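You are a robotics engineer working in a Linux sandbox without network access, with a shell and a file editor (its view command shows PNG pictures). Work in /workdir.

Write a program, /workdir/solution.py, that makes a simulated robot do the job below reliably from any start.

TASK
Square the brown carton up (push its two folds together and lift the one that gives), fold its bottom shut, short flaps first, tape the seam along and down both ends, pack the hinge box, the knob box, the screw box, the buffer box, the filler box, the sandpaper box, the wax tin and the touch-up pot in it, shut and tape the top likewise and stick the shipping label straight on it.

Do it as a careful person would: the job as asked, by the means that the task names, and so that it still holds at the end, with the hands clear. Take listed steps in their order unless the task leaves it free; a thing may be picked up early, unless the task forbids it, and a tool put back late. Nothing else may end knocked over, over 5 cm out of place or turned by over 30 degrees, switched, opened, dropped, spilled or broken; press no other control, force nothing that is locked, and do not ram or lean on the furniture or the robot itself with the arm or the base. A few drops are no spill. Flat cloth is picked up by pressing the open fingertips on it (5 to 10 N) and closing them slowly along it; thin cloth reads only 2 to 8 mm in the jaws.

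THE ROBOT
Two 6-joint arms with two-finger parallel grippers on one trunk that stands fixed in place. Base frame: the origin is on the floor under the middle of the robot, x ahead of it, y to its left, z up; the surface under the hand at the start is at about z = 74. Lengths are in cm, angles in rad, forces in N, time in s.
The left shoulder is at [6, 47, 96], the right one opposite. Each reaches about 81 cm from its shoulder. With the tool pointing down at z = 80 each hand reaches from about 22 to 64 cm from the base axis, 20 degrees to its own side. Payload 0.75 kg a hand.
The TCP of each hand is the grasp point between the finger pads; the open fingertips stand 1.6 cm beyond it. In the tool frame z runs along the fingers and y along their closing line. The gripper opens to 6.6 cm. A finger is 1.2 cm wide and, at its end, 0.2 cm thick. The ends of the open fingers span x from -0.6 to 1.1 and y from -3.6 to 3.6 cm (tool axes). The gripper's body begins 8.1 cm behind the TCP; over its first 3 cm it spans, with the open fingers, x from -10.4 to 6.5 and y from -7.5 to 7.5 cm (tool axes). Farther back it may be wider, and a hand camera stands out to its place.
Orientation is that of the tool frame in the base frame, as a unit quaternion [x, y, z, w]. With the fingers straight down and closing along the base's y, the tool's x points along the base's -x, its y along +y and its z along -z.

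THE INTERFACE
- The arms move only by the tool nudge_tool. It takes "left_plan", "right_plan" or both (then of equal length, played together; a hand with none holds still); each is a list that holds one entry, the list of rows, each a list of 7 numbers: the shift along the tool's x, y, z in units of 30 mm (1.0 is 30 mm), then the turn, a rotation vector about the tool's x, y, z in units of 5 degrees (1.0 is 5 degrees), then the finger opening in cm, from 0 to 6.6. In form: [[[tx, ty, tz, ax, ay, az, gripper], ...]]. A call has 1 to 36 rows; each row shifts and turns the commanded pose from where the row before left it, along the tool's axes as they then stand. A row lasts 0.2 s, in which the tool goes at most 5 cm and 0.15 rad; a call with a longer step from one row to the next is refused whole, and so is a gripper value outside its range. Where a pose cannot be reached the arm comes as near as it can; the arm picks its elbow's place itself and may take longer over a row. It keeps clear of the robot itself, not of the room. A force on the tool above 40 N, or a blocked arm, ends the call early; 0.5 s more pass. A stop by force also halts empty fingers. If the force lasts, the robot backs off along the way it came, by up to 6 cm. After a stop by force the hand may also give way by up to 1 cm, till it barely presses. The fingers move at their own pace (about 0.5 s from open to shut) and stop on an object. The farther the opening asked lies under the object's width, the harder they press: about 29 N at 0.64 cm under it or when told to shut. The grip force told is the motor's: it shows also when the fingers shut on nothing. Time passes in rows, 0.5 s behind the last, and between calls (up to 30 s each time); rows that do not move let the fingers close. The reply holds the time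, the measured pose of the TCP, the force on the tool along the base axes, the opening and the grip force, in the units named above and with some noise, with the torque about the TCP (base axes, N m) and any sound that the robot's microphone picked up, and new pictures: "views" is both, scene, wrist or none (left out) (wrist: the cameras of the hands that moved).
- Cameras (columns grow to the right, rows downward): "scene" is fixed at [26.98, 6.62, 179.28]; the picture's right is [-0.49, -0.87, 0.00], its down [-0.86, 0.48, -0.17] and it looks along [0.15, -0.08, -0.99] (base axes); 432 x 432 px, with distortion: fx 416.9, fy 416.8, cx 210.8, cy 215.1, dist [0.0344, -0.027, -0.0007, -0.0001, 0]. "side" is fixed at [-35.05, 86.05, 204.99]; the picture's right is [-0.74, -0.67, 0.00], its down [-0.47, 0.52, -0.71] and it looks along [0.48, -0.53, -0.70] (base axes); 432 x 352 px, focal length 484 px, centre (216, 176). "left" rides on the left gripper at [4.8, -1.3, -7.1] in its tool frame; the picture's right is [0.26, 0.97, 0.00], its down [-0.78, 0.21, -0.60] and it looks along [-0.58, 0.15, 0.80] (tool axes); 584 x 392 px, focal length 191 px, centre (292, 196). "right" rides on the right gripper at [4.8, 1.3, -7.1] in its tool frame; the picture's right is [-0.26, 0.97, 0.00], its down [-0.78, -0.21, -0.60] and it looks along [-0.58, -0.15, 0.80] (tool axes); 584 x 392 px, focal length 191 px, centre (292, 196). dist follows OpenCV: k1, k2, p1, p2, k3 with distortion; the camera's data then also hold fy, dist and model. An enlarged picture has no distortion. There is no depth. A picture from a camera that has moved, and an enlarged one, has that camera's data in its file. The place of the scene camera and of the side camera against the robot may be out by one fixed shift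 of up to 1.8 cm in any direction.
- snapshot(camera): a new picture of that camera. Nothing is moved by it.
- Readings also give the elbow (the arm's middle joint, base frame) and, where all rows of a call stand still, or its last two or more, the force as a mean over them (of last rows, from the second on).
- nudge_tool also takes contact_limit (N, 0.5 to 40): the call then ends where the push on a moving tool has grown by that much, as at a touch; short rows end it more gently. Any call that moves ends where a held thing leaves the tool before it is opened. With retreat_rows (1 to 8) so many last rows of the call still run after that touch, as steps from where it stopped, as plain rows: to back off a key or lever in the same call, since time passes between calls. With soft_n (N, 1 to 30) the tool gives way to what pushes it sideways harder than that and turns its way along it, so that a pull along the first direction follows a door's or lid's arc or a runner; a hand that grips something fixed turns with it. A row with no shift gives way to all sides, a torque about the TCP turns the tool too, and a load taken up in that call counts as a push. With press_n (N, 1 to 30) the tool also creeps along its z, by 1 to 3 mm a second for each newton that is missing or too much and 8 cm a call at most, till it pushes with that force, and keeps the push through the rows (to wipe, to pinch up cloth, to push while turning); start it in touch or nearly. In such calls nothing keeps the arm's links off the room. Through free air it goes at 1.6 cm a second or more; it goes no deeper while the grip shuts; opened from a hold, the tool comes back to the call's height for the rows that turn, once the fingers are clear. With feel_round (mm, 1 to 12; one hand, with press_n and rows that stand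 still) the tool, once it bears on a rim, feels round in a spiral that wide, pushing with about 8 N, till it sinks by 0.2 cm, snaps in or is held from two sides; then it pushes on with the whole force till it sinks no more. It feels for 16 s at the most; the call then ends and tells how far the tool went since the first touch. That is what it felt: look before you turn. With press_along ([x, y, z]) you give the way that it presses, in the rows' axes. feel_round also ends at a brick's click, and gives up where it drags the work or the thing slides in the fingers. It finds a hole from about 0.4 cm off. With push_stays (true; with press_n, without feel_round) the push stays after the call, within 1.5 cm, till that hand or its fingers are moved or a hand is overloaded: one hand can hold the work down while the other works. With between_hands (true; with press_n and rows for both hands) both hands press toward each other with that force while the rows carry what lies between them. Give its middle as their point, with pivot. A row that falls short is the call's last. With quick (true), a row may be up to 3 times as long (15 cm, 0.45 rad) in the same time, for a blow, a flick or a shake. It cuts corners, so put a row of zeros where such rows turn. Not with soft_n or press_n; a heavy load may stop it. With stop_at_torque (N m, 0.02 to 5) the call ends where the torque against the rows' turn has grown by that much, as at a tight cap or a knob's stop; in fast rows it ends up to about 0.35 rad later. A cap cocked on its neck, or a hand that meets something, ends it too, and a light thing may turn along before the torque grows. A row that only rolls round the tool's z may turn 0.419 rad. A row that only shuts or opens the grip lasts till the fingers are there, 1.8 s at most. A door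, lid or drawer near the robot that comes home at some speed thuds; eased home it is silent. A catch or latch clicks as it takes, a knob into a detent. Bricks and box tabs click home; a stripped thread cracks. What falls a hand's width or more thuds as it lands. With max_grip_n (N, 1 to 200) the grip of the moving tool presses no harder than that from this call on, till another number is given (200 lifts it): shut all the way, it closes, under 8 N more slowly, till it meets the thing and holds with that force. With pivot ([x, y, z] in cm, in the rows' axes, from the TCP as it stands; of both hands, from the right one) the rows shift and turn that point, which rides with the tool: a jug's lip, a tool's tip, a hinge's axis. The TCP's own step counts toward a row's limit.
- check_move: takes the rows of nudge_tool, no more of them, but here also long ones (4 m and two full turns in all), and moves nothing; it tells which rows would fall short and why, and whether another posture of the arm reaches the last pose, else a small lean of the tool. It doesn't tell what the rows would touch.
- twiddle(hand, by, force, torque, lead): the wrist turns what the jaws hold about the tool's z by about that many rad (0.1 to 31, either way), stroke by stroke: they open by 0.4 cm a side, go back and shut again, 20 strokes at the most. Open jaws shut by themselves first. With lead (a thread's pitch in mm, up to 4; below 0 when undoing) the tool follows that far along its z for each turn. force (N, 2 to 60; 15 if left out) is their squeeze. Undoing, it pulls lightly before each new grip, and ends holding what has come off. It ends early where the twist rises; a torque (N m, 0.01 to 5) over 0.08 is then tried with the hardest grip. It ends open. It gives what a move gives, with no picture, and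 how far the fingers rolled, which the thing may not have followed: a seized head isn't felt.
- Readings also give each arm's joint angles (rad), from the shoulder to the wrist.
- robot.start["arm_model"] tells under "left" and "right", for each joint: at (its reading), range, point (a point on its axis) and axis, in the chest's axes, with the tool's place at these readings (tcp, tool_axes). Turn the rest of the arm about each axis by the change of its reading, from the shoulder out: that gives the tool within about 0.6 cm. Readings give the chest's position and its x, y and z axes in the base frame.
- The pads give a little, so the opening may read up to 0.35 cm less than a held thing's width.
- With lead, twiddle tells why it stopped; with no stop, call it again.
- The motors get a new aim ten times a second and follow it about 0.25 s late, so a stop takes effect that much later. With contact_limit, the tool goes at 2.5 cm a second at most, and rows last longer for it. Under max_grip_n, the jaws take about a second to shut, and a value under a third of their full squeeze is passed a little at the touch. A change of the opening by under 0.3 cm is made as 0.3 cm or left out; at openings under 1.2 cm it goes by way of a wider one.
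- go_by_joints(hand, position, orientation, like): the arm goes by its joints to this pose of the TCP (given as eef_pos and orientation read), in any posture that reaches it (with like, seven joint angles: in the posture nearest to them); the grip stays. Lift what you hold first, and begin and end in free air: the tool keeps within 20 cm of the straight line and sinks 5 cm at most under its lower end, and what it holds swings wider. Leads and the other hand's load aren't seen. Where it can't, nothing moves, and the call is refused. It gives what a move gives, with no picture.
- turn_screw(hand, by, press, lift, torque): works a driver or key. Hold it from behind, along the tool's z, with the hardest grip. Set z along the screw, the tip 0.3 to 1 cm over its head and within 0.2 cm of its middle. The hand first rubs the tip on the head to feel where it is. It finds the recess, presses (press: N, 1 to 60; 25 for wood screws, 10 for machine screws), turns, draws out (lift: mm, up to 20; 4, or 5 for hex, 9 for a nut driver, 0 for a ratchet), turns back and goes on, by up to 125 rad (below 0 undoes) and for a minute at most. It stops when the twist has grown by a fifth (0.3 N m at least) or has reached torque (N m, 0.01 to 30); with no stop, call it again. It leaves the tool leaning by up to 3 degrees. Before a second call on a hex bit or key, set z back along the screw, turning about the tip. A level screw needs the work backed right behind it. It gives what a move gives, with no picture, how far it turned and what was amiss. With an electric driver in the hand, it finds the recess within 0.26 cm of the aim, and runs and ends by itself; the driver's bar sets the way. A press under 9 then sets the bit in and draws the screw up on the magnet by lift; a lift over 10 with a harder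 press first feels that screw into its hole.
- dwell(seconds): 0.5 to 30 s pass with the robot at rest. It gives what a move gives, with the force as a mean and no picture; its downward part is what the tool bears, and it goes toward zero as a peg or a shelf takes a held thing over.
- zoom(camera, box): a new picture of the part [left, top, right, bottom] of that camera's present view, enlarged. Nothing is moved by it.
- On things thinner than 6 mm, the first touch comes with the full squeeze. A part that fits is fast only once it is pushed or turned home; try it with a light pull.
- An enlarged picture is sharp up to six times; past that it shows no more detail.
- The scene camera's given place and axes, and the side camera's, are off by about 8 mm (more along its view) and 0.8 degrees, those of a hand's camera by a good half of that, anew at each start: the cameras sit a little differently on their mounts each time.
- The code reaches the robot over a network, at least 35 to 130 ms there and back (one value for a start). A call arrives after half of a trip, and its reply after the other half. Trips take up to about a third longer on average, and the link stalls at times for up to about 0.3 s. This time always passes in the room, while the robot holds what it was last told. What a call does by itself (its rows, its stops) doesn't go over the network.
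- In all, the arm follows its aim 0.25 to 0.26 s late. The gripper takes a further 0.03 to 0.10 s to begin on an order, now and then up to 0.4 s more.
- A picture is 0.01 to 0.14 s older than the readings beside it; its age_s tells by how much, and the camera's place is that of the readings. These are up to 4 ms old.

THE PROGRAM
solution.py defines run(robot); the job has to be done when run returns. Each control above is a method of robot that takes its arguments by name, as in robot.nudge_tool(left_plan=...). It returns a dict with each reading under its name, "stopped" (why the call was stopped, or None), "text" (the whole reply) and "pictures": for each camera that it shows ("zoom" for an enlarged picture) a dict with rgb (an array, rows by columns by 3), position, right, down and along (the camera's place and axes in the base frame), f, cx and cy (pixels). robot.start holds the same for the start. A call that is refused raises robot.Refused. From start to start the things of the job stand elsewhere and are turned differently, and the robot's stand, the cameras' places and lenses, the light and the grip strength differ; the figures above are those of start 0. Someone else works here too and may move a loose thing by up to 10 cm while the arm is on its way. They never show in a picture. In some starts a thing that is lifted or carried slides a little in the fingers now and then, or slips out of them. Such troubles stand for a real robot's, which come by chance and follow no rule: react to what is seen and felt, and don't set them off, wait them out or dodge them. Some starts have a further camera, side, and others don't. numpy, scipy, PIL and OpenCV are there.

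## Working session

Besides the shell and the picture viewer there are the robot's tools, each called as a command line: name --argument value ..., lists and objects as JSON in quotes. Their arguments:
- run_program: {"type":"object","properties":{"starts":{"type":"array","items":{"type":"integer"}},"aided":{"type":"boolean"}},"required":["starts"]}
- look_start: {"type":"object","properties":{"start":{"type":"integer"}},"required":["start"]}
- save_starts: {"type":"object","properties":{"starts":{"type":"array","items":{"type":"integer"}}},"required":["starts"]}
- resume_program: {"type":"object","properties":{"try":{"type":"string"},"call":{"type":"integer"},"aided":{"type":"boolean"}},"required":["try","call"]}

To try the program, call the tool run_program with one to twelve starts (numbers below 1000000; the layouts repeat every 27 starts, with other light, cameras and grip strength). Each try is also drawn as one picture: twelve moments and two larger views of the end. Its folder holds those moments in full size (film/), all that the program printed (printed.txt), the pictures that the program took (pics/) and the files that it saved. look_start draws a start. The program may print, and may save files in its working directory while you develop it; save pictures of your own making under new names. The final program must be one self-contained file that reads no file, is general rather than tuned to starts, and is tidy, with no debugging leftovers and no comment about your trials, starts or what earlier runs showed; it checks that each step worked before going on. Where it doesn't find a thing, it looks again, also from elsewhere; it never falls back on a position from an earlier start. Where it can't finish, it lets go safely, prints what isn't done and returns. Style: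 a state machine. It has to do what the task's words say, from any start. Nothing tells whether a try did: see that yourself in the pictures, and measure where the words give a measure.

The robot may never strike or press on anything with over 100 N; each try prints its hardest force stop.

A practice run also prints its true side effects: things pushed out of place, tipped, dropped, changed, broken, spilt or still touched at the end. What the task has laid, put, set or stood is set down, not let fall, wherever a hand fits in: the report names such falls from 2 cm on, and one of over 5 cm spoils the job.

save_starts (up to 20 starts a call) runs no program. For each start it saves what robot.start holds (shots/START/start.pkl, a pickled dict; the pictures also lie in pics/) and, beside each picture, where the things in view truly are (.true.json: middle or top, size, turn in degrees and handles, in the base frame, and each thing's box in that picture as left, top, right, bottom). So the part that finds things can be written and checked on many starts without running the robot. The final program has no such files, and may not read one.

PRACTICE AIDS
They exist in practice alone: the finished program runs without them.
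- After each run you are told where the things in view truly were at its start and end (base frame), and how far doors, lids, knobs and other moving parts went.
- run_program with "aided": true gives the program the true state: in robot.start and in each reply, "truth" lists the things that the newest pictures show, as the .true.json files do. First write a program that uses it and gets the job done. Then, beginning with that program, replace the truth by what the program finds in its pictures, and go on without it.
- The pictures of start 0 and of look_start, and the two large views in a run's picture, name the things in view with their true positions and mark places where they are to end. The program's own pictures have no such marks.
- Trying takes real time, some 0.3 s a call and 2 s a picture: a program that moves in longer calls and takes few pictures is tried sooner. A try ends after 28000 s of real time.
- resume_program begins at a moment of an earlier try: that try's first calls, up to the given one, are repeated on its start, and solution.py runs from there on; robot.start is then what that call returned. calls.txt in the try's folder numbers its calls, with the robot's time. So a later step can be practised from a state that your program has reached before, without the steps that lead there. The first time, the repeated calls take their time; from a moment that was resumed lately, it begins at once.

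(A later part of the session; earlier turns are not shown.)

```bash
logged('plan_label',lambda r,*a:'%.2f %s'%r)
logged('plan_packing',lambda r,i,*a:'%s %.2f %s %s'%(i.name,*r))
logged('plan_setting_aside',lambda r,i,*a:'%s %.2f %s %s -> %s'%(i.name,r[0],r[1],i.pose.p[:2].round(),r[2] and r[2].p[:2]))
_route=route
def route(arm,goal,obstacles):
    t=time.time(); p=_route(arm,goal,obstacles)
    c=[clearance(arm_points(arm.hand,q,arm.grip,arm.load),obstacles) for q in p]; k=int(np.argmin(c))
    if c[k]<.7 or time.time()-t>2:
        P=arm_points(arm.hand,p[k],arm.grip,arm.load); say('  ROUTE',arm.hand,'room %.1f at %d/%d'%(c[k],k,len(p)),min(obstacles,key=lambda o:o.distance(P).min()).name,'%.1fs'%(time.time()-t))
    return p
class DevMotion(Motion):
    job=None
    def trace(s,paths,**o):
        w=[]
        for h,p in paths.items():
            p=np.array(p); sl=[slack(q) for q in p]; k=int(np.argmin(sl))
            if sl[k]<2 or p[:,2].max()>164: w.append('%s slack %.0f at %d/%d q=%s'%(h,sl[k],k,len(p),np.round(p[k])))
            if np.abs(p[:,4]).min()<8 and sys._getframe(1).f_code.co_name=='move': w.append('%s singular %.0f'%(h,np.abs(p[:,4]).min()))
        if DRY and sys._getframe(1).f_code.co_name=='move':
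            n=len(p); low={}; j=s.job; W=j.obstacles(j.carton,j.blank)+[BENCH_TOP] if j.state not in('pack','take_label') else j.obstacles()
            for k in range(0,n):
                pts={h:arm_points(h,paths[h][k] if h in paths else a.q,a.grip,a.load if j.state=='tape' else None) for h,a in s.arms.items()}
                for h in paths:
                    for B in W:
                        d=clearance(pts[h],[B])
                        if d<low.get((h,B.name),(-.5 if B.name=='bench' else .3,))[0]: low[h,B.name]=(d,k)
                if np.linalg.norm(pts[LEFT].mean(0)-pts[RIGHT].mean(0))<35:
                    d=cKDTree(pts[LEFT]).query(pts[RIGHT],distance_upper_bound=3)[0].min()
                    if d<low.get(('hands',''),(1.2,))[0]: low['hands','']=(d,k)
            w+=['%s/%s %.1f at %d/%d'%(*key,*v,n) for key,v in low.items()]
        if w: say('  WARN',where(),'; '.join(w))
        return super().trace(paths,**o)
    def play(s,commands,**o):
        if DRY:
            for h in commands:
                a=s.arms[h]; a.joints=a.aim.copy(); a.command=commands[h][-1]; a.reported=forward(h,a.joints); a.opening=a.grip
            s.robot.n+=1; s.robot.clock+=.2*len(commands[h])+.6; s.heard.update(['rip','snap']); return
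        r=super().play(commands,**o); t=''
        for h in commands:
            a=s.arms[h]; t+=' %s %s e%s F%s g%.1f'%(h[0],np.round(a.tip,1),np.round(a.pose.p-a.goal.p,1),np.round(a.force).astype(int),a.opening)
        extra=[l for l in s.reply['text'].split('\n') if not re.match(r'(left|right)_(eef_pos|orientation|force|wrist_torque|opening|gripper_force|joint angles|elbow|mean force):|chest|clock|stops so|(left|right) joints allow',l)]
        say(s.robot.n,'%.0f'%s.reply['clock'],where(),t,*extra)
        if any('heard' in l and not re.fullmatch(r'heard: (rip|snap)',l) for l in extra) or r: say('  NOTE',s.robot.n,where(),*extra)
        return r
def where():
    f=sys._getframe(1); skip=('play','trace','move','go','push','travel','where','swing','jaws','roll','carry','look_at','view_carton')
    while f.f_code.co_name in skip: f=f.f_back
    return '%s:%d'%(f.f_code.co_name,f.f_lineno)
class DevJob(Job):
    state=''
    def __init__(s,robot):
        super().__init__(Rec(robot)); s.motion=DevMotion(s.robot); s.arms=s.motion.arms; s.motion.job=s
    def true(s,name,fresh=12):
        t=s.robot.truth.get(NAMES.get(name,name)); return t if t and t['n']>=s.robot.n-fresh else None
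    def err(s,thing):
        t=s.true(thing.name,30)
        if not t or thing.pose is None: return '?'
        yaw=t['yaw']+90*(thing.name in('flat carton','shipping label'))
        return '%s %.0f'%(np.round(thing.pose.p[:2]-t['centre'][:2],1),wrap(thing.yaw-yaw,90 if 'knob' in thing.name else 180)*(not getattr(thing,'round',0)))
    def carton_truth(s,c):
        t=s.true('brown carton')
        if not t: return '?'
        T={k[13:]:v['now'] for k,v in s.robot.truth.items() if 'now' in v and v['n']>=s.robot.n-12}
        w=[f(T[k]) for k,f in(('right wall',float),('left wall',float),('back wall',lambda v:180-v)) if k in T]
        front=c.panels()[2]; mid=(front[0]+front[1])/2; mid=mid-c.top.R[:,2]*HIGH
        if c.stance==UPRIGHT: mid=c.top@vec(WIDE,0,-HIGH)
        m='top' if c.stance==UPRIGHT else 'bottom'; order=('back','front') if c.stance==UPRIGHT else ('front','back')
        return 'err %s yaw %.0f tilt %s wall %s/%.0f flaps %s / %s'%(np.round(mid-t['centre'],1),wrap(c.values[2]-t['yaw']-90,180),t['tilt'],w[:1],90-c.shear,[T.get('%s %s flap'%(k,m)) for k in('right','left',*order)],np.round(c.flaps))
    def keep(s,tag,views,*more):
        with open('views.pkl','ab') as f:
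            out=[]
            for v in views:
                u=copy.copy(v); u.colours=None; u.arm=copy.copy(v.arm); u.rgb=cv2.imencode('.png',v.rgb)[1]; out.append(u)
            pickle.dump((tag,s.robot.n,out,more,s.robot.truth),f)
    def save(s):
        d={k:v for k,v in vars(s).items() if k not in('robot','motion')}
        if s.clutter is not None:
            if not os.path.exists('clutter.pkl'): pickle.dump(s.clutter,open('clutter.pkl','wb'))
            d.pop('clutter')
        with open('state.pkl','ab') as f: pickle.dump((s.robot.n,d),f)
    def restore(s,run,n):
        f=open('/workdir/runs/%s/state.pkl'%run,'rb')
        while 1:
            k,d=pickle.load(f)
            if k==n: break
        vars(s).update(d); s.motion.arms=s.arms; s.robot.n=n; s.clutter=pickle.load(open('/workdir/runs/%s/clutter.pkl'%run,'rb'))
        if 'clock' in s.robot.start: s.motion.take(s.robot.start)
    def search(s,thing,views,near=None):
        before=thing.pose; r=super().search(thing,views,near)
        if before is not None: say('  SEARCH',thing.name,r,before.p[:2],'->',thing.pose.p[:2],s.err(thing))
        return r
    def follow(s,thing,views):
        before=thing.pose; m=refit(views,thing)[1]; r=super().follow(thing,views)
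        say('  SEE',thing.name,r,'m%.2f'%m,'moved %.1f'%thing.pose.gap(before)[0],'err',s.err(thing))
        if len(views)<9: s.keep('follow',views,thing)
        return r
    def check_stowed(s,item,hand):
        super().check_stowed(item,hand); t=s.true(item.name)
        say('  STOWED',item.name,s.packed[item.name].p,'true',t and (np.round(s.carton.foot.inv()@t['centre'],1),wrap(t['yaw']-s.carton.values[2]-90,180).round(),t['tilt']))
    def squeeze(s):
        F=super().squeeze(); L,R=s.arms.values(); say('  SQUEEZE %.0f %.2f'%(F,np.linalg.norm(L.tip-R.tip)-np.linalg.norm(L.goal.ahead(TIP).p-R.goal.ahead(TIP).p))); return F
JOB=[None]
_fit_carton=fit_carton
def fit_carton(views,guesses,loose=(12,12,12,12)):
    j=JOB[0]; t=time.time(); c,m=_fit_carton(views,guesses,loose); say('  CARTON',j.state,c.stance,len(views),'m%.2f'%m,np.round(c.values[:3],1),j.carton_truth(c),'%.1fs'%(time.time()-t))
    j.keep('carton',views,guesses,loose,c); return c,m
_fit_hanging_gun=fit_hanging_gun
def fit_hanging_gun(views,gun,tool,hanging):
    j=JOB[0]; h,m=_fit_hanging_gun(views,gun,tool,hanging); t=j.true('tape gun'); G=tool@h.inv(); N=tool@hanging.inv(); e=''
    if t:
        d=unit(np.array(t['centre'])-t['handles'][0]); z=unit(G.R[:,2]-d*(d@G.R[:,2])); T=Pose(t['centre'],axes(z,turn(z,-10.36)@d)); C=j.carton.top.R
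        e='roller err %s nominal err %s'%((G@ROLLER-T@ROLLER)@C,(N@ROLLER-T@ROLLER)@C)
    say('  GUN m%.2f'%m,len(views),h.p-hanging.p,'%.1f'%h.gap(hanging)[1],e); j.keep('gun',views,gun,tool,h); return h,m
class DryJob(DevJob):
    def survey(s):
        import json,glob
        T={t['name']:t for f in glob.glob('/workdir/shots/%s/pics/*.true.json'%DRY) for t in json.load(open(f))['things']}
        T.update(pickle.load(open('/workdir/extra.pkl','rb')).get(int(DRY),{}))
        c=T['brown carton']; s.blank.pose=K=on_table(*c['centre'][:2],wrap(c['yaw']+90,180))
        g=T.get('red tape gun'); s.gun.pose=on_table(*g['centre'][:2],g['yaw']) if g else on_table(max(K.p[0],40)+5,K.p[1]-41+min(0,5-heading(K.R[:,0]))*.2,10)
        l=T['shipping label']; s.label.pose=on_table(*l['centre'][:2],l['yaw']+90)
        for n,i in s.items.items(): i.pose=on_table(*T[n]['centre'][:2],T[n]['yaw'])
        r=[t for n,t in T.items() if n=='end rail'][0]['centre']; dx=5*(int(DRY) in(6,15)); y=r[1]
        C=s.clutter=Clutter.__new__(Clutter); cells=np.moveaxis(np.indices(C.CELLS),0,-1)+C.low
        front=max(69+dx,max(i.pose.p[0] for i in s.items.values() if abs(i.pose.p[1]-y+35)<24)+3.3)
        B=[Block('',Pose((45.5+dx,y,74)),(10,4.5,4)),Block('',Pose((30.5+dx,y+4,74)),(2.2,7.5,3)),Block('',Pose((front+15,y-38,74)),(15,20,40)),Block('',Pose((45+dx,y+25,74)),(9,14,4))]+[Block('',Pose((x+dx,y,74)),(1.5,2.8,21)) for x in(39,45.5,52)]
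        solid=np.min([b.distance(cells) for b in B],axis=0)<0
        C.field=np.float32(ndimage.distance_transform_edt(~solid)-ndimage.distance_transform_edt(solid))-.5
        C.inland=ndimage.distance_transform_edt((cells[:,:,0,0]>22+dx)&(cells[:,:,0,1]>y-97))
        s.choose_workplace()
        for h,a in s.arms.items(): a.joints=postures(h,SURVEY[-1][h==RIGHT])[0][0]; a.aim=a.joints.copy()
        return 'clear'
    def see(s,*hands): return [None]
    def locate(s,thing,views=()): pass
    def holds(s,*a): return True
    def squeeze(s): return 22
    def check_stowed(s,*a): pass
    def save(s): pass
if DRY:
    def fit_carton(views,guesses,loose=None):
        if len(views)<2: say('  WARN',JOB[0].state,'views',len(views))
        return guesses[0],1
    def fit_hanging_gun(views,gun,tool,hanging):
        if len(views)<2: say('  WARN gun views',len(views))
        return hanging,1
    def refit(views,thing): return thing.pose,1
RESUME={}
STOP_AT=None
def run(robot):
    job=JOB[0]=(DryJob if DRY else DevJob)(robot); job.state='survey'
    k=int(re.search(r'start(\d+)',os.getcwd()).group(1)) if not DRY else 0
    if k in RESUME and not DRY: job.restore(*RESUME[k])
    try:
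        for _ in range(60):
            if job.state in('done',STOP_AT): break
            job.save(); say('STATE',job.state,job.robot.n,'t %.0f'%job.robot.clock); job.state=getattr(job,job.state)()
    except Exception as e:
        say('FAIL',job.state,job.robot.n,repr(e),'' if isinstance(e,Trouble) else traceback.format_exc(),traceback.extract_tb(e.__traceback__)[1:3][-1].lineno)
        if not DRY: job.robot.snapshot(camera='scene'); job.robot.snapshot(camera=LEFT); job.robot.snapshot(camera=RIGHT)
    say('END',job.state,job.robot.n,'t %.0f'%job.robot.clock,job.undone)
E
cat > mk.sh <<'E'
#!/bin/bash
cat src/[a-e]_*.py src/dev.py "$@" > solution.py; python3 -m py_compile solution.py
E
cat > dry.py <<'E'
import os,sys,runpy,pickle,subprocess
if sys.argv[1]=='one':
    k=sys.argv[2]; os.environ['DRY']=k
    class R:
        start=pickle.load(open('/workdir/shots/%s/start.pkl'%k,'rb'))
        class Refused(Exception): pass
        def __getattr__(s,n): return lambda **k: {}
    os.makedirs('/tmp/dry/'+k,exist_ok=True); os.chdir('/tmp/dry/'+k)
    runpy.run_path('/workdir/solution.py')['run'](R())
else:
    from concurrent.futures import ThreadPoolExecutor
    ks=range(27) if sys.argv[1]=='all' else sys.argv[1].split(',')
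    list(ThreadPoolExecutor(2).map(lambda k:subprocess.run([sys.executable,'/workdir/dry.py','one',str(k)],env=dict(os.environ,OMP_NUM_THREADS='1',OPENBLAS_NUM_THREADS='1')),ks))
E
python3 - <<'E'
import pickle,glob,re
X={int(re.search(r'start(\d+)',f).group(1)):pickle.load(open(f,'rb'))[1] for f in glob.glob('runs/072*/survey.pkl')}
pickle.dump(X,open('extra.pkl','wb'))
for k,T in X.items(): print(k,T['red tape gun']['centre'],T['red tape gun']['yaw'],T['brown carton']['centre'])
E
./mk.sh && time python3 dry.py 2,17 && cat /tmp/dry/2/log.txt /tmp/dry/17/log.txt
```

```text
25 [44.0, -35.0, 76.9] 8.0 [40.4, 8.6, 74.2]
2 [44.9, -46.1, 76.9] 10.0 [41.0, -3.5, 74.2]
20 [48.5, -40.3, 76.9] -11.0 [50.9, -4.2, 74.2]
17 [51.7, -49.2, 76.9] 10.0 [38.6, -13.6, 74.2]
12 [44.2, -41.2, 76.9] 7.0 [33.9, -6.2, 74.2]
8 [44.1, -39.2, 76.9] 6.0 [44.8, -2.0, 74.2]
STATE survey 0 t 0
STATE clear 0 t 0
  PLAN plan_setting_aside knob box 7.50 ('left', 0, 0) [28. 26.] -> [30. 59.5] 0.6s
  PLAN plan_squaring 3.81 pull 0 shift 9 x 3.3 stop (24, 0) fork (6.0, 0) 0.5s
STATE square 9 t 21
  PLAN plan_squaring 3.81 pull 0 shift 9 x 3.3 stop (24, 0) fork (6.0, 0) 0.5s
STATE assess 18 t 49
STATE stand 22 t 58
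  PLAN plan_standing 2.33 lift 10 early 1 yaw 45.0 swing 35 0.3s
STATE fold_short 31 t 79
STATE fold_long 53 t 124
STATE fetch_gun 63 t 147
  PLAN plan_gun_grip 1.93 off 0 0.0s
  WARN fetch_gun:1790 right slack -17 at 23/24 q=[9. 49. 11. 44. 100. -21.]
STATE tape 70 t 168
  PLAN plan_tape_start -25 0.0s
STATE return_gun 95 t 220
STATE check_seam 100 t 236
STATE turn_over 104 t 247
STATE pack 125 t 297
  PLAN plan_packing hinge box 3.59 ('left', 36, 0) (1, 19, -8) 0.6s
STATE pack 135 t 322
  PLAN plan_packing knob box -0.50 ('left', -6, 0) (1, 15, 14) 1.0s
  PLAN plan_packing screw box -5.52 ('left', 48, 24) (1, 11, 0) 0.1s
  PLAN plan_packing buffer box 3.59 ('left', -24, 180) (-1, 19, 0) 0.5s
STATE pack 144 t 344
  PLAN plan_packing knob box -0.50 ('left', -6, 0) (1, 15, 14) 1.0s
  PLAN plan_packing screw box -5.52 ('left', 48, 24) (1, 11, 0) 0.1s
  PLAN plan_packing filler box 0.93 ('left', -42, 156) (-1, 19, 14) 0.7s
  PLAN plan_packing sandpaper box 4.63 ('left', -12, 0) (1, 19, 0) 1.0s
STATE pack 153 t 368
  PLAN plan_packing knob box -0.50 ('left', -6, 0) (1, 15, 14) 1.0s
  PLAN plan_packing screw box -5.52 ('left', 48, 24) (1, 11, 0) 0.1s
  PLAN plan_packing filler box 1.93 ('left', -42, 180) (-1, 19, 14) 0.7s
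  WARN stow:1945 left/carton 0.3 at 6/8
  WARN stow:1949 left/carton 0.3 at 0/12
STATE pack 162 t 389
  PLAN plan_packing knob box -0.50 ('left', -6, 0) (1, 15, 14) 1.0s
  PLAN plan_packing screw box -5.52 ('left', 48, 24) (1, 11, 0) 0.1s
  PLAN plan_packing wax tin -7.46 ('right', 36, 45) (1, 11, -14) 0.4s
  PLAN plan_packing touch-up pot 4.52 ('left', 6, 0) (1, 15, 0) 1.0s
STATE pack 171 t 409
  PLAN plan_packing knob box -9.02 ('left', -42, 90) (-1, 11, -14) 1.1s
  PLAN plan_packing screw box -5.52 ('left', 48, 24) (1, 11, 0) 0.1s
  PLAN plan_packing wax tin -10.73 ('right', -42, 240) (1, 15, -14) 0.5s
  PLAN plan_setting_aside knob box 7.50 ('left', 0, 0) [30. 60.] -> [27. 31.] 0.6s
  PLAN plan_setting_aside screw box 0.17 ('left', 48, 24) [65. 21.] -> [34.5 31. ] 0.1s
  PLAN plan_setting_aside wax tin 6.38 ('right', -42, 240) [62. -6.] -> [28.5 -33.5] 0.4s
STATE pack 179 t 431
  PLAN plan_packing knob box -9.02 ('left', -42, 0) (-1, 11, -14) 1.0s
  PLAN plan_packing screw box -5.52 ('left', 48, 24) (1, 11, 0) 0.1s
  PLAN plan_packing wax tin -10.73 ('right', -42, 240) (1, 15, -14) 0.4s
  PLAN plan_setting_aside knob box 7.50 ('left', 0, 0) [27. 31.] -> [27. 31.] 0.6s
  PLAN plan_setting_aside screw box 0.17 ('left', 48, 24) [65. 21.] -> [36. 28.] 0.1s
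  PLAN plan_setting_aside wax tin 6.38 ('right', -42, 240) [62. -6.] -> [28.5 -33.5] 0.4s
STATE pack 187 t 442
  PLAN plan_packing knob box -9.02 ('left', -42, 0) (-1, 11, -14) 1.0s
  PLAN plan_packing screw box -5.52 ('left', 48, 24) (1, 11, 0) 0.1s
  PLAN plan_packing wax tin -10.73 ('right', -42, 240) (1, 15, -14) 0.5s
  PLAN plan_setting_aside knob box 7.50 ('left', 0, 0) [27. 31.] -> [27. 31.] 0.6s
  PLAN plan_setting_aside screw box 0.17 ('left', 48, 24) [65. 21.] -> [36. 28.] 0.1s
  PLAN plan_setting_aside wax tin 6.38 ('right', -42, 240) [62. -6.] -> [28.5 -33.5] 0.4s
STATE pack 195 t 452
  PLAN plan_packing knob box -9.02 ('left', -42, 0) (-1, 11, -14) 1.0s
  PLAN plan_packing screw box -5.52 ('left', 48, 24) (1, 11, 0) 0.1s
  PLAN plan_packing wax tin -10.73 ('right', -42, 240) (1, 15, -14) 0.4s
  PLAN plan_setting_aside knob box 7.50 ('left', 0, 0) [27. 31.] -> [27. 31.] 0.6s
  PLAN plan_setting_aside screw box 0.17 ('left', 48, 24) [65. 21.] -> [36. 28.] 0.1s
  PLAN plan_setting_aside wax tin 6.38 ('right', -42, 240) [62. -6.] -> [28.5 -33.5] 0.4s
STATE pack 203 t 462
  PLAN plan_packing knob box -9.02 ('left', -42, 0) (-1, 11, -14) 1.0s
  PLAN plan_packing screw box -5.52 ('left', 48, 24) (1, 11, 0) 0.1s
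  PLAN plan_packing wax tin -10.73 ('right', -42, 240) (1, 15, -14) 0.5s
  PLAN plan_setting_aside knob box 7.50 ('left', 0, 0) [27. 31.] -> [27. 31.] 0.6s
  PLAN plan_setting_aside screw box 0.17 ('left', 48, 24) [65. 21.] -> [36. 28.] 0.1s
  PLAN plan_setting_aside wax tin 6.38 ('right', -42, 240) [62. -6.] -> [28.5 -33.5] 0.4s
STATE pack 211 t 473
  PLAN plan_packing knob box -9.02 ('left', -42, 0) (-1, 11, -14) 1.0s
  PLAN plan_packing screw box -5.52 ('left', 48, 24) (1, 11, 0) 0.1s
  PLAN plan_packing wax tin -10.73 ('right', -42, 240) (1, 15, -14) 0.4s
  PLAN plan_setting_aside knob box 7.50 ('left', 0, 0) [27. 31.] -> [27. 31.] 0.6s
  PLAN plan_setting_aside screw box 0.17 ('left', 48, 24) [65. 21.] -> [36. 28.] 0.1s
  PLAN plan_setting_aside wax tin 6.38 ('right', -42, 240) [62. -6.] -> [28.5 -33.5] 0.4s
STATE pack 219 t 483
  PLAN plan_packing knob box -9.02 ('left', -42, 0) (-1, 11, -14) 1.0s
  PLAN plan_packing screw box -5.52 ('left', 48, 24) (1, 11, 0) 0.1s
  PLAN plan_packing wax tin -10.73 ('right', -42, 240) (1, 15, -14) 0.5s
  PLAN plan_setting_aside knob box 7.50 ('left', 0, 0) [27. 31.] -> [27. 31.] 0.6s
  PLAN plan_setting_aside screw box 0.17 ('left', 48, 24) [65. 21.] -> [36. 28.] 0.1s
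  PLAN plan_setting_aside wax tin 6.38 ('right', -42, 240) [62. -6.] -> [28.5 -33.5] 0.4s
STATE pack 227 t 494
  PLAN plan_packing knob box -9.02 ('left', -42, 0) (-1, 11, -14) 1.0s
  PLAN plan_packing screw box -5.52 ('left', 48, 24) (1, 11, 0) 0.1s
  PLAN plan_packing wax tin -10.73 ('right', -42, 240) (1, 15, -14) 0.5s
  PLAN plan_setting_aside knob box 7.50 ('left', 0, 0) [27. 31.] -> [27. 31.] 0.6s
  PLAN plan_setting_aside screw box 0.17 ('left', 48, 24) [65. 21.] -> [36. 28.] 0.1s
  PLAN plan_setting_aside wax tin 6.38 ('right', -42, 240) [62. -6.] -> [28.5 -33.5] 0.4s
STATE pack 235 t 504
  PLAN plan_packing knob box -9.02 ('left', -42, 0) (-1, 11, -14) 1.0s
  PLAN plan_packing screw box -5.52 ('left', 48, 24) (1, 11, 0) 0.1s
  PLAN plan_packing wax tin -10.73 ('right', -42, 240) (1, 15, -14) 0.5s
  PLAN plan_setting_aside knob box 7.50 ('left', 0, 0) [27. 31.] -> [27. 31.] 0.6s
  PLAN plan_setting_aside screw box 0.17 ('left', 48, 24) [65. 21.] -> [36. 28.] 0.1s
  PLAN plan_setting_aside wax tin 6.38 ('right', -42, 240) [62. -6.] -> [28.5 -33.5] 0.5s
STATE pack 243 t 514
  PLAN plan_packing knob box -9.02 ('left', -42, 0) (-1, 11, -14) 1.1s
  PLAN plan_packing screw box -5.52 ('left', 48, 24) (1, 11, 0) 0.1s
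  PLAN plan_packing wax tin -10.73 ('right', -42, 240) (1, 15, -14) 0.5s
  PLAN plan_setting_aside knob box 7.50 ('left', 0, 0) [27. 31.] -> [27. 31.] 0.7s
  PLAN plan_setting_aside screw box 0.17 ('left', 48, 24) [65. 21.] -> [36. 28.] 0.1s
  PLAN plan_setting_aside wax tin 6.38 ('right', -42, 240) [62. -6.] -> [28.5 -33.5] 0.5s
STATE pack 251 t 525
  PLAN plan_packing knob box -9.02 ('left', -42, 0) (-1, 11, -14) 1.1s
  PLAN plan_packing screw box -5.52 ('left', 48, 24) (1, 11, 0) 0.1s
  PLAN plan_packing wax tin -10.73 ('right', -42, 240) (1, 15, -14) 0.5s
  PLAN plan_setting_aside knob box 7.50 ('left', 0, 0) [27. 31.] -> [27. 31.] 0.7s
  PLAN plan_setting_aside screw box 0.17 ('left', 48, 24) [65. 21.] -> [36. 28.] 0.1s
  PLAN plan_setting_aside wax tin 6.38 ('right', -42, 240) [62. -6.] -> [28.5 -33.5] 0.5s
STATE pack 259 t 535
  PLAN plan_packing knob box -9.02 ('left', -42, 0) (-1, 11, -14) 1.1s
  PLAN plan_packing screw box -5.52 ('left', 48, 24) (1, 11, 0) 0.1s
  PLAN plan_packing wax tin -10.73 ('right', -42, 240) (1, 15, -14) 0.5s
  PLAN plan_setting_aside knob box 7.50 ('left', 0, 0) [27. 31.] -> [27. 31.] 0.7s
  PLAN plan_setting_aside screw box 0.17 ('left', 48, 24) [65. 21.] -> [36. 28.] 0.1s
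  PLAN plan_setting_aside wax tin 6.38 ('right', -42, 240) [62. -6.] -> [28.5 -33.5] 0.5s
STATE pack 267 t 546
  PLAN plan_packing knob box -9.02 ('left', -42, 0) (-1, 11, -14) 1.1s
  PLAN plan_packing screw box -5.52 ('left', 48, 24) (1, 11, 0) 0.1s
  PLAN plan_packing wax tin -10.73 ('right', -42, 240) (1, 15, -14) 0.5s
  PLAN plan_setting_aside knob box 7.50 ('left', 0, 0) [27. 31.] -> [27. 31.] 0.6s
  PLAN plan_setting_aside screw box 0.17 ('left', 48, 24) [65. 21.] -> [36. 28.] 0.1s
  PLAN plan_setting_aside wax tin 6.38 ('right', -42, 240) [62. -6.] -> [28.5 -33.5] 0.5s
STATE pack 275 t 556
  PLAN plan_packing knob box -9.02 ('left', -42, 0) (-1, 11, -14) 1.0s
  PLAN plan_packing screw box -5.52 ('left', 48, 24) (1, 11, 0) 0.1s
  PLAN plan_packing wax tin -10.73 ('right', -42, 240) (1, 15, -14) 0.5s
  PLAN plan_setting_aside knob box 7.50 ('left', 0, 0) [27. 31.] -> [27. 31.] 0.7s
  PLAN plan_setting_aside screw box 0.17 ('left', 48, 24) [65. 21.] -> [36. 28.] 0.1s
  PLAN plan_setting_aside wax tin 6.38 ('right', -42, 240) [62. -6.] -> [28.5 -33.5] 0.5s
STATE pack 283 t 566
  PLAN plan_packing knob box -9.02 ('left', -42, 0) (-1, 11, -14) 1.1s
  PLAN plan_packing screw box -5.52 ('left', 48, 24) (1, 11, 0) 0.1s
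  PLAN plan_packing wax tin -10.73 ('right', -42, 240) (1, 15, -14) 0.5s
  PLAN plan_setting_aside knob box 7.50 ('left', 0, 0) [27. 31.] -> [27. 31.] 0.7s
  PLAN plan_setting_aside screw box 0.17 ('left', 48, 24) [65. 21.] -> [36. 28.] 0.1s
  PLAN plan_setting_aside wax tin 6.38 ('right', -42, 240) [62. -6.] -> [28.5 -33.5] 0.4s
STATE pack 291 t 577
  PLAN plan_packing knob box -9.02 ('left', -42, 0) (-1, 11, -14) 1.0s
  PLAN plan_packing screw box -5.52 ('left', 48, 24) (1, 11, 0) 0.1s
  PLAN plan_packing wax tin -10.73 ('right', -42, 240) (1, 15, -14) 0.5s
  PLAN plan_setting_aside knob box 7.50 ('left', 0, 0) [27. 31.] -> [27. 31.] 0.7s
  PLAN plan_setting_aside screw box 0.17 ('left', 48, 24) [65. 21.] -> [36. 28.] 0.1s
  PLAN plan_setting_aside wax tin 6.38 ('right', -42, 240) [62. -6.] -> [28.5 -33.5] 0.4s
STATE pack 299 t 587
  PLAN plan_packing knob box -9.02 ('left', -42, 0) (-1, 11, -14) 1.0s
  PLAN plan_packing screw box -5.52 ('left', 48, 24) (1, 11, 0) 0.1s
  PLAN plan_packing wax tin -10.73 ('right', -42, 240) (1, 15, -14) 0.4s
  PLAN plan_setting_aside knob box 7.50 ('left', 0, 0) [27. 31.] -> [27. 31.] 0.6s
  PLAN plan_setting_aside screw box 0.17 ('left', 48, 24) [65. 21.] -> [36. 28.] 0.1s
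  PLAN plan_setting_aside wax tin 6.38 ('right', -42, 240) [62. -6.] -> [28.5 -33.5] 0.4s
STATE pack 307 t 598
  PLAN plan_packing knob box -9.02 ('left', -42, 0) (-1, 11, -14) 1.0s
  PLAN plan_packing screw box -5.52 ('left', 48, 24) (1, 11, 0) 0.1s
  PLAN plan_packing wax tin -10.73 ('right', -42, 240) (1, 15, -14) 0.5s
  PLAN plan_setting_aside knob box 7.50 ('left', 0, 0) [27. 31.] -> [27. 31.] 0.6s
  PLAN plan_setting_aside screw box 0.17 ('left', 48, 24) [65. 21.] -> [36. 28.] 0.1s
  PLAN plan_setting_aside wax tin 6.38 ('right', -42, 240) [62. -6.] -> [28.5 -33.5] 0.5s
STATE pack 315 t 608
  PLAN plan_packing knob box -9.02 ('left', -42, 0) (-1, 11, -14) 1.0s
  PLAN plan_packing screw box -5.52 ('left', 48, 24) (1, 11, 0) 0.1s
  PLAN plan_packing wax tin -10.73 ('right', -42, 240) (1, 15, -14) 0.5s
  PLAN plan_setting_aside knob box 7.50 ('left', 0, 0) [27. 31.] -> [27. 31.] 0.7s
  PLAN plan_setting_aside screw box 0.17 ('left', 48, 24) [65. 21.] -> [36. 28.] 0.1s
  PLAN plan_setting_aside wax tin 6.38 ('right', -42, 240) [62. -6.] -> [28.5 -33.5] 0.5s
STATE pack 323 t 618
  PLAN plan_packing knob box -9.02 ('left', -42, 0) (-1, 11, -14) 1.0s
  PLAN plan_packing screw box -5.52 ('left', 48, 24) (1, 11, 0) 0.1s
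  PLAN plan_packing wax tin -10.73 ('right', -42, 240) (1, 15, -14) 0.5s
  PLAN plan_setting_aside knob box 7.50 ('left', 0, 0) [27. 31.] -> [27. 31.] 0.7s
  PLAN plan_setting_aside screw box 0.17 ('left', 48, 24) [65. 21.] -> [36. 28.] 0.1s
  PLAN plan_setting_aside wax tin 6.38 ('right', -42, 240) [62. -6.] -> [28.5 -33.5] 0.5s
STATE pack 331 t 629
  PLAN plan_packing knob box -9.02 ('left', -42, 0) (-1, 11, -14) 1.0s
  PLAN plan_packing screw box -5.52 ('left', 48, 24) (1, 11, 0) 0.1s
  PLAN plan_packing wax tin -10.73 ('right', -42, 240) (1, 15, -14) 0.5s
  PLAN plan_setting_aside knob box 7.50 ('left', 0, 0) [27. 31.] -> [27. 31.] 0.7s
  PLAN plan_setting_aside screw box 0.17 ('left', 48, 24) [65. 21.] -> [36. 28.] 0.1s
  PLAN plan_setting_aside wax tin 6.38 ('right', -42, 240) [62. -6.] -> [28.5 -33.5] 0.5s
STATE pack 339 t 639
  PLAN plan_packing knob box -9.02 ('left', -42, 0) (-1, 11, -14) 1.0s
  PLAN plan_packing screw box -5.52 ('left', 48, 24) (1, 11, 0) 0.1s
  PLAN plan_packing wax tin -10.73 ('right', -42, 240) (1, 15, -14) 0.5s
  PLAN plan_setting_aside knob box 7.50 ('left', 0, 0) [27. 31.] -> [27. 31.] 0.6s
  PLAN plan_setting_aside screw box 0.17 ('left', 48, 24) [65. 21.] -> [36. 28.] 0.1s
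  PLAN plan_setting_aside wax tin 6.38 ('right', -42, 240) [62. -6.] -> [28.5 -33.5] 0.4s
STATE pack 347 t 650
  PLAN plan_packing knob box -9.02 ('left', -42, 0) (-1, 11, -14) 1.0s
  PLAN plan_packing screw box -5.52 ('left', 48, 24) (1, 11, 0) 0.1s
  PLAN plan_packing wax tin -10.73 ('right', -42, 240) (1, 15, -14) 0.5s
  PLAN plan_setting_aside knob box 7.50 ('left', 0, 0) [27. 31.] -> [27. 31.] 0.7s
  PLAN plan_setting_aside screw box 0.17 ('left', 48, 24) [65. 21.] -> [36. 28.] 0.1s
  PLAN plan_setting_aside wax tin 6.38 ('right', -42, 240) [62. -6.] -> [28.5 -33.5] 0.5s
STATE pack 355 t 660
  PLAN plan_packing knob box -9.02 ('left', -42, 0) (-1, 11, -14) 1.0s
  PLAN plan_packing screw box -5.52 ('left', 48, 24) (1, 11, 0) 0.1s
  PLAN plan_packing wax tin -10.73 ('right', -42, 240) (1, 15, -14) 0.5s
  PLAN plan_setting_aside knob box 7.50 ('left', 0, 0) [27. 31.] -> [27. 31.] 0.6s
  PLAN plan_setting_aside screw box 0.17 ('left', 48, 24) [65. 21.] -> [36. 28.] 0.1s
  PLAN plan_setting_aside wax tin 6.38 ('right', -42, 240) [62. -6.] -> [28.5 -33.5] 0.5s
STATE pack 363 t 670
  PLAN plan_packing knob box -9.02 ('left', -42, 0) (-1, 11, -14) 1.1s
  PLAN plan_packing screw box -5.52 ('left', 48, 24) (1, 11, 0) 0.1s
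  PLAN plan_packing wax tin -10.73 ('right', -42, 240) (1, 15, -14) 0.5s
  PLAN plan_setting_aside knob box 7.50 ('left', 0, 0) [27. 31.] -> [27. 31.] 0.7s
  PLAN plan_setting_aside screw box 0.17 ('left', 48, 24) [65. 21.] -> [36. 28.] 0.1s
  PLAN plan_setting_aside wax tin 6.38 ('right', -42, 240) [62. -6.] -> [28.5 -33.5] 0.5s
STATE pack 371 t 681
  PLAN plan_packing knob box -9.02 ('left', -42, 0) (-1, 11, -14) 1.0s
  PLAN plan_packing screw box -5.52 ('left', 48, 24) (1, 11, 0) 0.1s
  PLAN plan_packing wax tin -10.73 ('right', -42, 240) (1, 15, -14) 0.5s
  PLAN plan_setting_aside knob box 7.50 ('left', 0, 0) [27. 31.] -> [27. 31.] 0.7s
  PLAN plan_setting_aside screw box 0.17 ('left', 48, 24) [65. 21.] -> [36. 28.] 0.1s
  PLAN plan_setting_aside wax tin 6.38 ('right', -42, 240) [62. -6.] -> [28.5 -33.5] 0.5s
< truncated lines 230-467 >
...lan_packing knob box -9.02 ('left', -42, 90) (-1, 11, -14) 1.0s
  PLAN plan_packing buffer box -inf None None 0.0s
  PLAN plan_packing wax tin -10.83 ('left', 48, 30) (1, 11, 8) 1.1s
  PLAN plan_setting_aside knob box 7.50 ('left', 0, 0) [30. 58.] -> [30. 58.] 0.8s
  PLAN plan_setting_aside buffer box -inf None [64. -8.] -> None 0.1s
  PLAN plan_setting_aside wax tin 7.05 ('left', 18, 45) [51. 4.] -> [43.5 17.5] 0.8s
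STATE pack 277 t 563
  PLAN plan_packing knob box -9.02 ('left', -42, 90) (-1, 11, -14) 1.0s
  PLAN plan_packing buffer box -inf None None 0.0s
  PLAN plan_packing wax tin -10.83 ('left', 48, 30) (1, 11, 8) 1.1s
  PLAN plan_setting_aside knob box 7.50 ('left', 0, 0) [30. 58.] -> [30. 58.] 0.8s
  PLAN plan_setting_aside buffer box -inf None [64. -8.] -> None 0.1s
  PLAN plan_setting_aside wax tin 7.05 ('left', 18, 45) [51. 4.] -> [43.5 17.5] 0.8s
STATE pack 285 t 574
  PLAN plan_packing knob box -9.02 ('left', -42, 90) (-1, 11, -14) 1.1s
  PLAN plan_packing buffer box -inf None None 0.0s
  PLAN plan_packing wax tin -10.83 ('left', 48, 30) (1, 11, 8) 1.1s
  PLAN plan_setting_aside knob box 7.50 ('left', 0, 0) [30. 58.] -> [30. 58.] 0.8s
  PLAN plan_setting_aside buffer box -inf None [64. -8.] -> None 0.1s
  PLAN plan_setting_aside wax tin 7.05 ('left', 18, 45) [51. 4.] -> [43.5 17.5] 0.8s
STATE pack 293 t 584
  PLAN plan_packing knob box -9.02 ('left', -42, 90) (-1, 11, -14) 1.0s
  PLAN plan_packing buffer box -inf None None 0.0s
  PLAN plan_packing wax tin -10.83 ('left', 48, 30) (1, 11, 8) 1.1s
  PLAN plan_setting_aside knob box 7.50 ('left', 0, 0) [30. 58.] -> [30. 58.] 0.8s
  PLAN plan_setting_aside buffer box -inf None [64. -8.] -> None 0.1s
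  PLAN plan_setting_aside wax tin 7.05 ('left', 18, 45) [51. 4.] -> [43.5 17.5] 0.8s
STATE pack 301 t 595
  PLAN plan_packing knob box -9.02 ('left', -42, 90) (-1, 11, -14) 1.0s
  PLAN plan_packing buffer box -inf None None 0.0s
  PLAN plan_packing wax tin -10.83 ('left', 48, 30) (1, 11, 8) 1.1s
  PLAN plan_setting_aside knob box 7.50 ('left', 0, 0) [30. 58.] -> [30. 58.] 0.8s
  PLAN plan_setting_aside buffer box -inf None [64. -8.] -> None 0.1s
  PLAN plan_setting_aside wax tin 7.05 ('left', 18, 45) [51. 4.] -> [43.5 17.5] 0.8s
STATE pack 309 t 605
  PLAN plan_packing knob box -9.02 ('left', -42, 90) (-1, 11, -14) 1.1s
  PLAN plan_packing buffer box -inf None None 0.0s
  PLAN plan_packing wax tin -10.83 ('left', 48, 30) (1, 11, 8) 1.1s
  PLAN plan_setting_aside knob box 7.50 ('left', 0, 0) [30. 58.] -> [30. 58.] 0.8s
  PLAN plan_setting_aside buffer box -inf None [64. -8.] -> None 0.1s
  PLAN plan_setting_aside wax tin 7.05 ('left', 18, 45) [51. 4.] -> [43.5 17.5] 0.8s
STATE pack 317 t 615
  PLAN plan_packing knob box -9.02 ('left', -42, 90) (-1, 11, -14) 1.0s
  PLAN plan_packing buffer box -inf None None 0.0s
  PLAN plan_packing wax tin -10.83 ('left', 48, 30) (1, 11, 8) 1.1s
  PLAN plan_setting_aside knob box 7.50 ('left', 0, 0) [30. 58.] -> [30. 58.] 0.8s
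  PLAN plan_setting_aside buffer box -inf None [64. -8.] -> None 0.1s
  PLAN plan_setting_aside wax tin 7.05 ('left', 18, 45) [51. 4.] -> [43.5 17.5] 0.8s
STATE pack 325 t 626
  PLAN plan_packing knob box -9.02 ('left', -42, 90) (-1, 11, -14) 1.1s
  PLAN plan_packing buffer box -inf None None 0.1s
  PLAN plan_packing wax tin -10.83 ('left', 48, 30) (1, 11, 8) 1.1s
  PLAN plan_setting_aside knob box 7.50 ('left', 0, 0) [30. 58.] -> [30. 58.] 0.8s
  PLAN plan_setting_aside buffer box -inf None [64. -8.] -> None 0.1s
  PLAN plan_setting_aside wax tin 7.05 ('left', 18, 45) [51. 4.] -> [43.5 17.5] 0.8s
STATE pack 333 t 636
  PLAN plan_packing knob box -9.02 ('left', -42, 90) (-1, 11, -14) 1.1s
  PLAN plan_packing buffer box -inf None None 0.1s
  PLAN plan_packing wax tin -10.83 ('left', 48, 30) (1, 11, 8) 1.1s
  PLAN plan_setting_aside knob box 7.50 ('left', 0, 0) [30. 58.] -> [30. 58.] 0.8s
  PLAN plan_setting_aside buffer box -inf None [64. -8.] -> None 0.1s
  PLAN plan_setting_aside wax tin 7.05 ('left', 18, 45) [51. 4.] -> [43.5 17.5] 0.8s
STATE pack 341 t 647
  PLAN plan_packing knob box -9.02 ('left', -42, 90) (-1, 11, -14) 1.0s
  PLAN plan_packing buffer box -inf None None 0.0s
  PLAN plan_packing wax tin -10.83 ('left', 48, 30) (1, 11, 8) 1.1s
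  PLAN plan_setting_aside knob box 7.50 ('left', 0, 0) [30. 58.] -> [30. 58.] 0.8s
  PLAN plan_setting_aside buffer box -inf None [64. -8.] -> None 0.1s
  PLAN plan_setting_aside wax tin 7.05 ('left', 18, 45) [51. 4.] -> [43.5 17.5] 0.8s
STATE pack 349 t 657
  PLAN plan_packing knob box -9.02 ('left', -42, 90) (-1, 11, -14) 1.0s
  PLAN plan_packing buffer box -inf None None 0.0s
  PLAN plan_packing wax tin -10.83 ('left', 48, 30) (1, 11, 8) 1.1s
  PLAN plan_setting_aside knob box 7.50 ('left', 0, 0) [30. 58.] -> [30. 58.] 0.8s
  PLAN plan_setting_aside buffer box -inf None [64. -8.] -> None 0.1s
  PLAN plan_setting_aside wax tin 7.05 ('left', 18, 45) [51. 4.] -> [43.5 17.5] 0.8s
STATE pack 357 t 667
  PLAN plan_packing knob box -9.02 ('left', -42, 90) (-1, 11, -14) 1.0s
  PLAN plan_packing buffer box -inf None None 0.0s
  PLAN plan_packing wax tin -10.83 ('left', 48, 30) (1, 11, 8) 1.1s
  PLAN plan_setting_aside knob box 7.50 ('left', 0, 0) [30. 58.] -> [30. 58.] 0.8s
  PLAN plan_setting_aside buffer box -inf None [64. -8.] -> None 0.1s
  PLAN plan_setting_aside wax tin 7.05 ('left', 18, 45) [51. 4.] -> [43.5 17.5] 0.8s
STATE pack 365 t 678
  PLAN plan_packing knob box -9.02 ('left', -42, 90) (-1, 11, -14) 1.0s
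  PLAN plan_packing buffer box -inf None None 0.0s
  PLAN plan_packing wax tin -10.83 ('left', 48, 30) (1, 11, 8) 1.1s
  PLAN plan_setting_aside knob box 7.50 ('left', 0, 0) [30. 58.] -> [30. 58.] 0.8s
  PLAN plan_setting_aside buffer box -inf None [64. -8.] -> None 0.1s
  PLAN plan_setting_aside wax tin 7.05 ('left', 18, 45) [51. 4.] -> [43.5 17.5] 0.8s
STATE pack 373 t 688
  PLAN plan_packing knob box -9.02 ('left', -42, 90) (-1, 11, -14) 1.0s
  PLAN plan_packing buffer box -inf None None 0.0s
  PLAN plan_packing wax tin -10.83 ('left', 48, 30) (1, 11, 8) 1.1s
  PLAN plan_setting_aside knob box 7.50 ('left', 0, 0) [30. 58.] -> [30. 58.] 0.8s
  PLAN plan_setting_aside buffer box -inf None [64. -8.] -> None 0.1s
  PLAN plan_setting_aside wax tin 7.05 ('left', 18, 45) [51. 4.] -> [43.5 17.5] 0.8s
STATE pack 381 t 699
  PLAN plan_packing knob box -9.02 ('left', -42, 90) (-1, 11, -14) 1.0s
  PLAN plan_packing buffer box -inf None None 0.0s
  PLAN plan_packing wax tin -10.83 ('left', 48, 30) (1, 11, 8) 1.1s
  PLAN plan_setting_aside knob box 7.50 ('left', 0, 0) [30. 58.] -> [30. 58.] 0.8s
  PLAN plan_setting_aside buffer box -inf None [64. -8.] -> None 0.1s
  PLAN plan_setting_aside wax tin 7.05 ('left', 18, 45) [51. 4.] -> [43.5 17.5] 0.8s
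STATE pack 389 t 709
  PLAN plan_packing knob box -9.02 ('left', -42, 90) (-1, 11, -14) 1.1s
  PLAN plan_packing buffer box -inf None None 0.1s
  PLAN plan_packing wax tin -10.83 ('left', 48, 30) (1, 11, 8) 1.1s
  PLAN plan_setting_aside knob box 7.50 ('left', 0, 0) [30. 58.] -> [30. 58.] 0.8s
  PLAN plan_setting_aside buffer box -inf None [64. -8.] -> None 0.1s
  PLAN plan_setting_aside wax tin 7.05 ('left', 18, 45) [51. 4.] -> [43.5 17.5] 0.8s
STATE pack 397 t 719
  PLAN plan_packing knob box -9.02 ('left', -42, 90) (-1, 11, -14) 1.1s
  PLAN plan_packing buffer box -inf None None 0.1s
  PLAN plan_packing wax tin -10.83 ('left', 48, 30) (1, 11, 8) 1.1s
  PLAN plan_setting_aside knob box 7.50 ('left', 0, 0) [30. 58.] -> [30. 58.] 0.8s
  PLAN plan_setting_aside buffer box -inf None [64. -8.] -> None 0.1s
  PLAN plan_setting_aside wax tin 7.05 ('left', 18, 45) [51. 4.] -> [43.5 17.5] 0.9s
STATE pack 405 t 730
  PLAN plan_packing knob box -9.02 ('left', -42, 90) (-1, 11, -14) 1.1s
  PLAN plan_packing buffer box -inf None None 0.1s
  PLAN plan_packing wax tin -10.83 ('left', 48, 30) (1, 11, 8) 1.1s
  PLAN plan_setting_aside knob box 7.50 ('left', 0, 0) [30. 58.] -> [30. 58.] 0.8s
  PLAN plan_setting_aside buffer box -inf None [64. -8.] -> None 0.1s
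  PLAN plan_setting_aside wax tin 7.05 ('left', 18, 45) [51. 4.] -> [43.5 17.5] 0.8s
STATE pack 413 t 740
  PLAN plan_packing knob box -9.02 ('left', -42, 90) (-1, 11, -14) 1.1s
  PLAN plan_packing buffer box -inf None None 0.1s
  PLAN plan_packing wax tin -10.83 ('left', 48, 30) (1, 11, 8) 1.2s
  PLAN plan_setting_aside knob box 7.50 ('left', 0, 0) [30. 58.] -> [30. 58.] 0.8s
  PLAN plan_setting_aside buffer box -inf None [64. -8.] -> None 0.1s
  PLAN plan_setting_aside wax tin 7.05 ('left', 18, 45) [51. 4.] -> [43.5 17.5] 0.8s
STATE pack 421 t 751
  PLAN plan_packing knob box -9.02 ('left', -42, 90) (-1, 11, -14) 1.1s
  PLAN plan_packing buffer box -inf None None 0.1s
  PLAN plan_packing wax tin -10.83 ('left', 48, 30) (1, 11, 8) 1.1s
  PLAN plan_setting_aside knob box 7.50 ('left', 0, 0) [30. 58.] -> [30. 58.] 0.8s
  PLAN plan_setting_aside buffer box -inf None [64. -8.] -> None 0.1s
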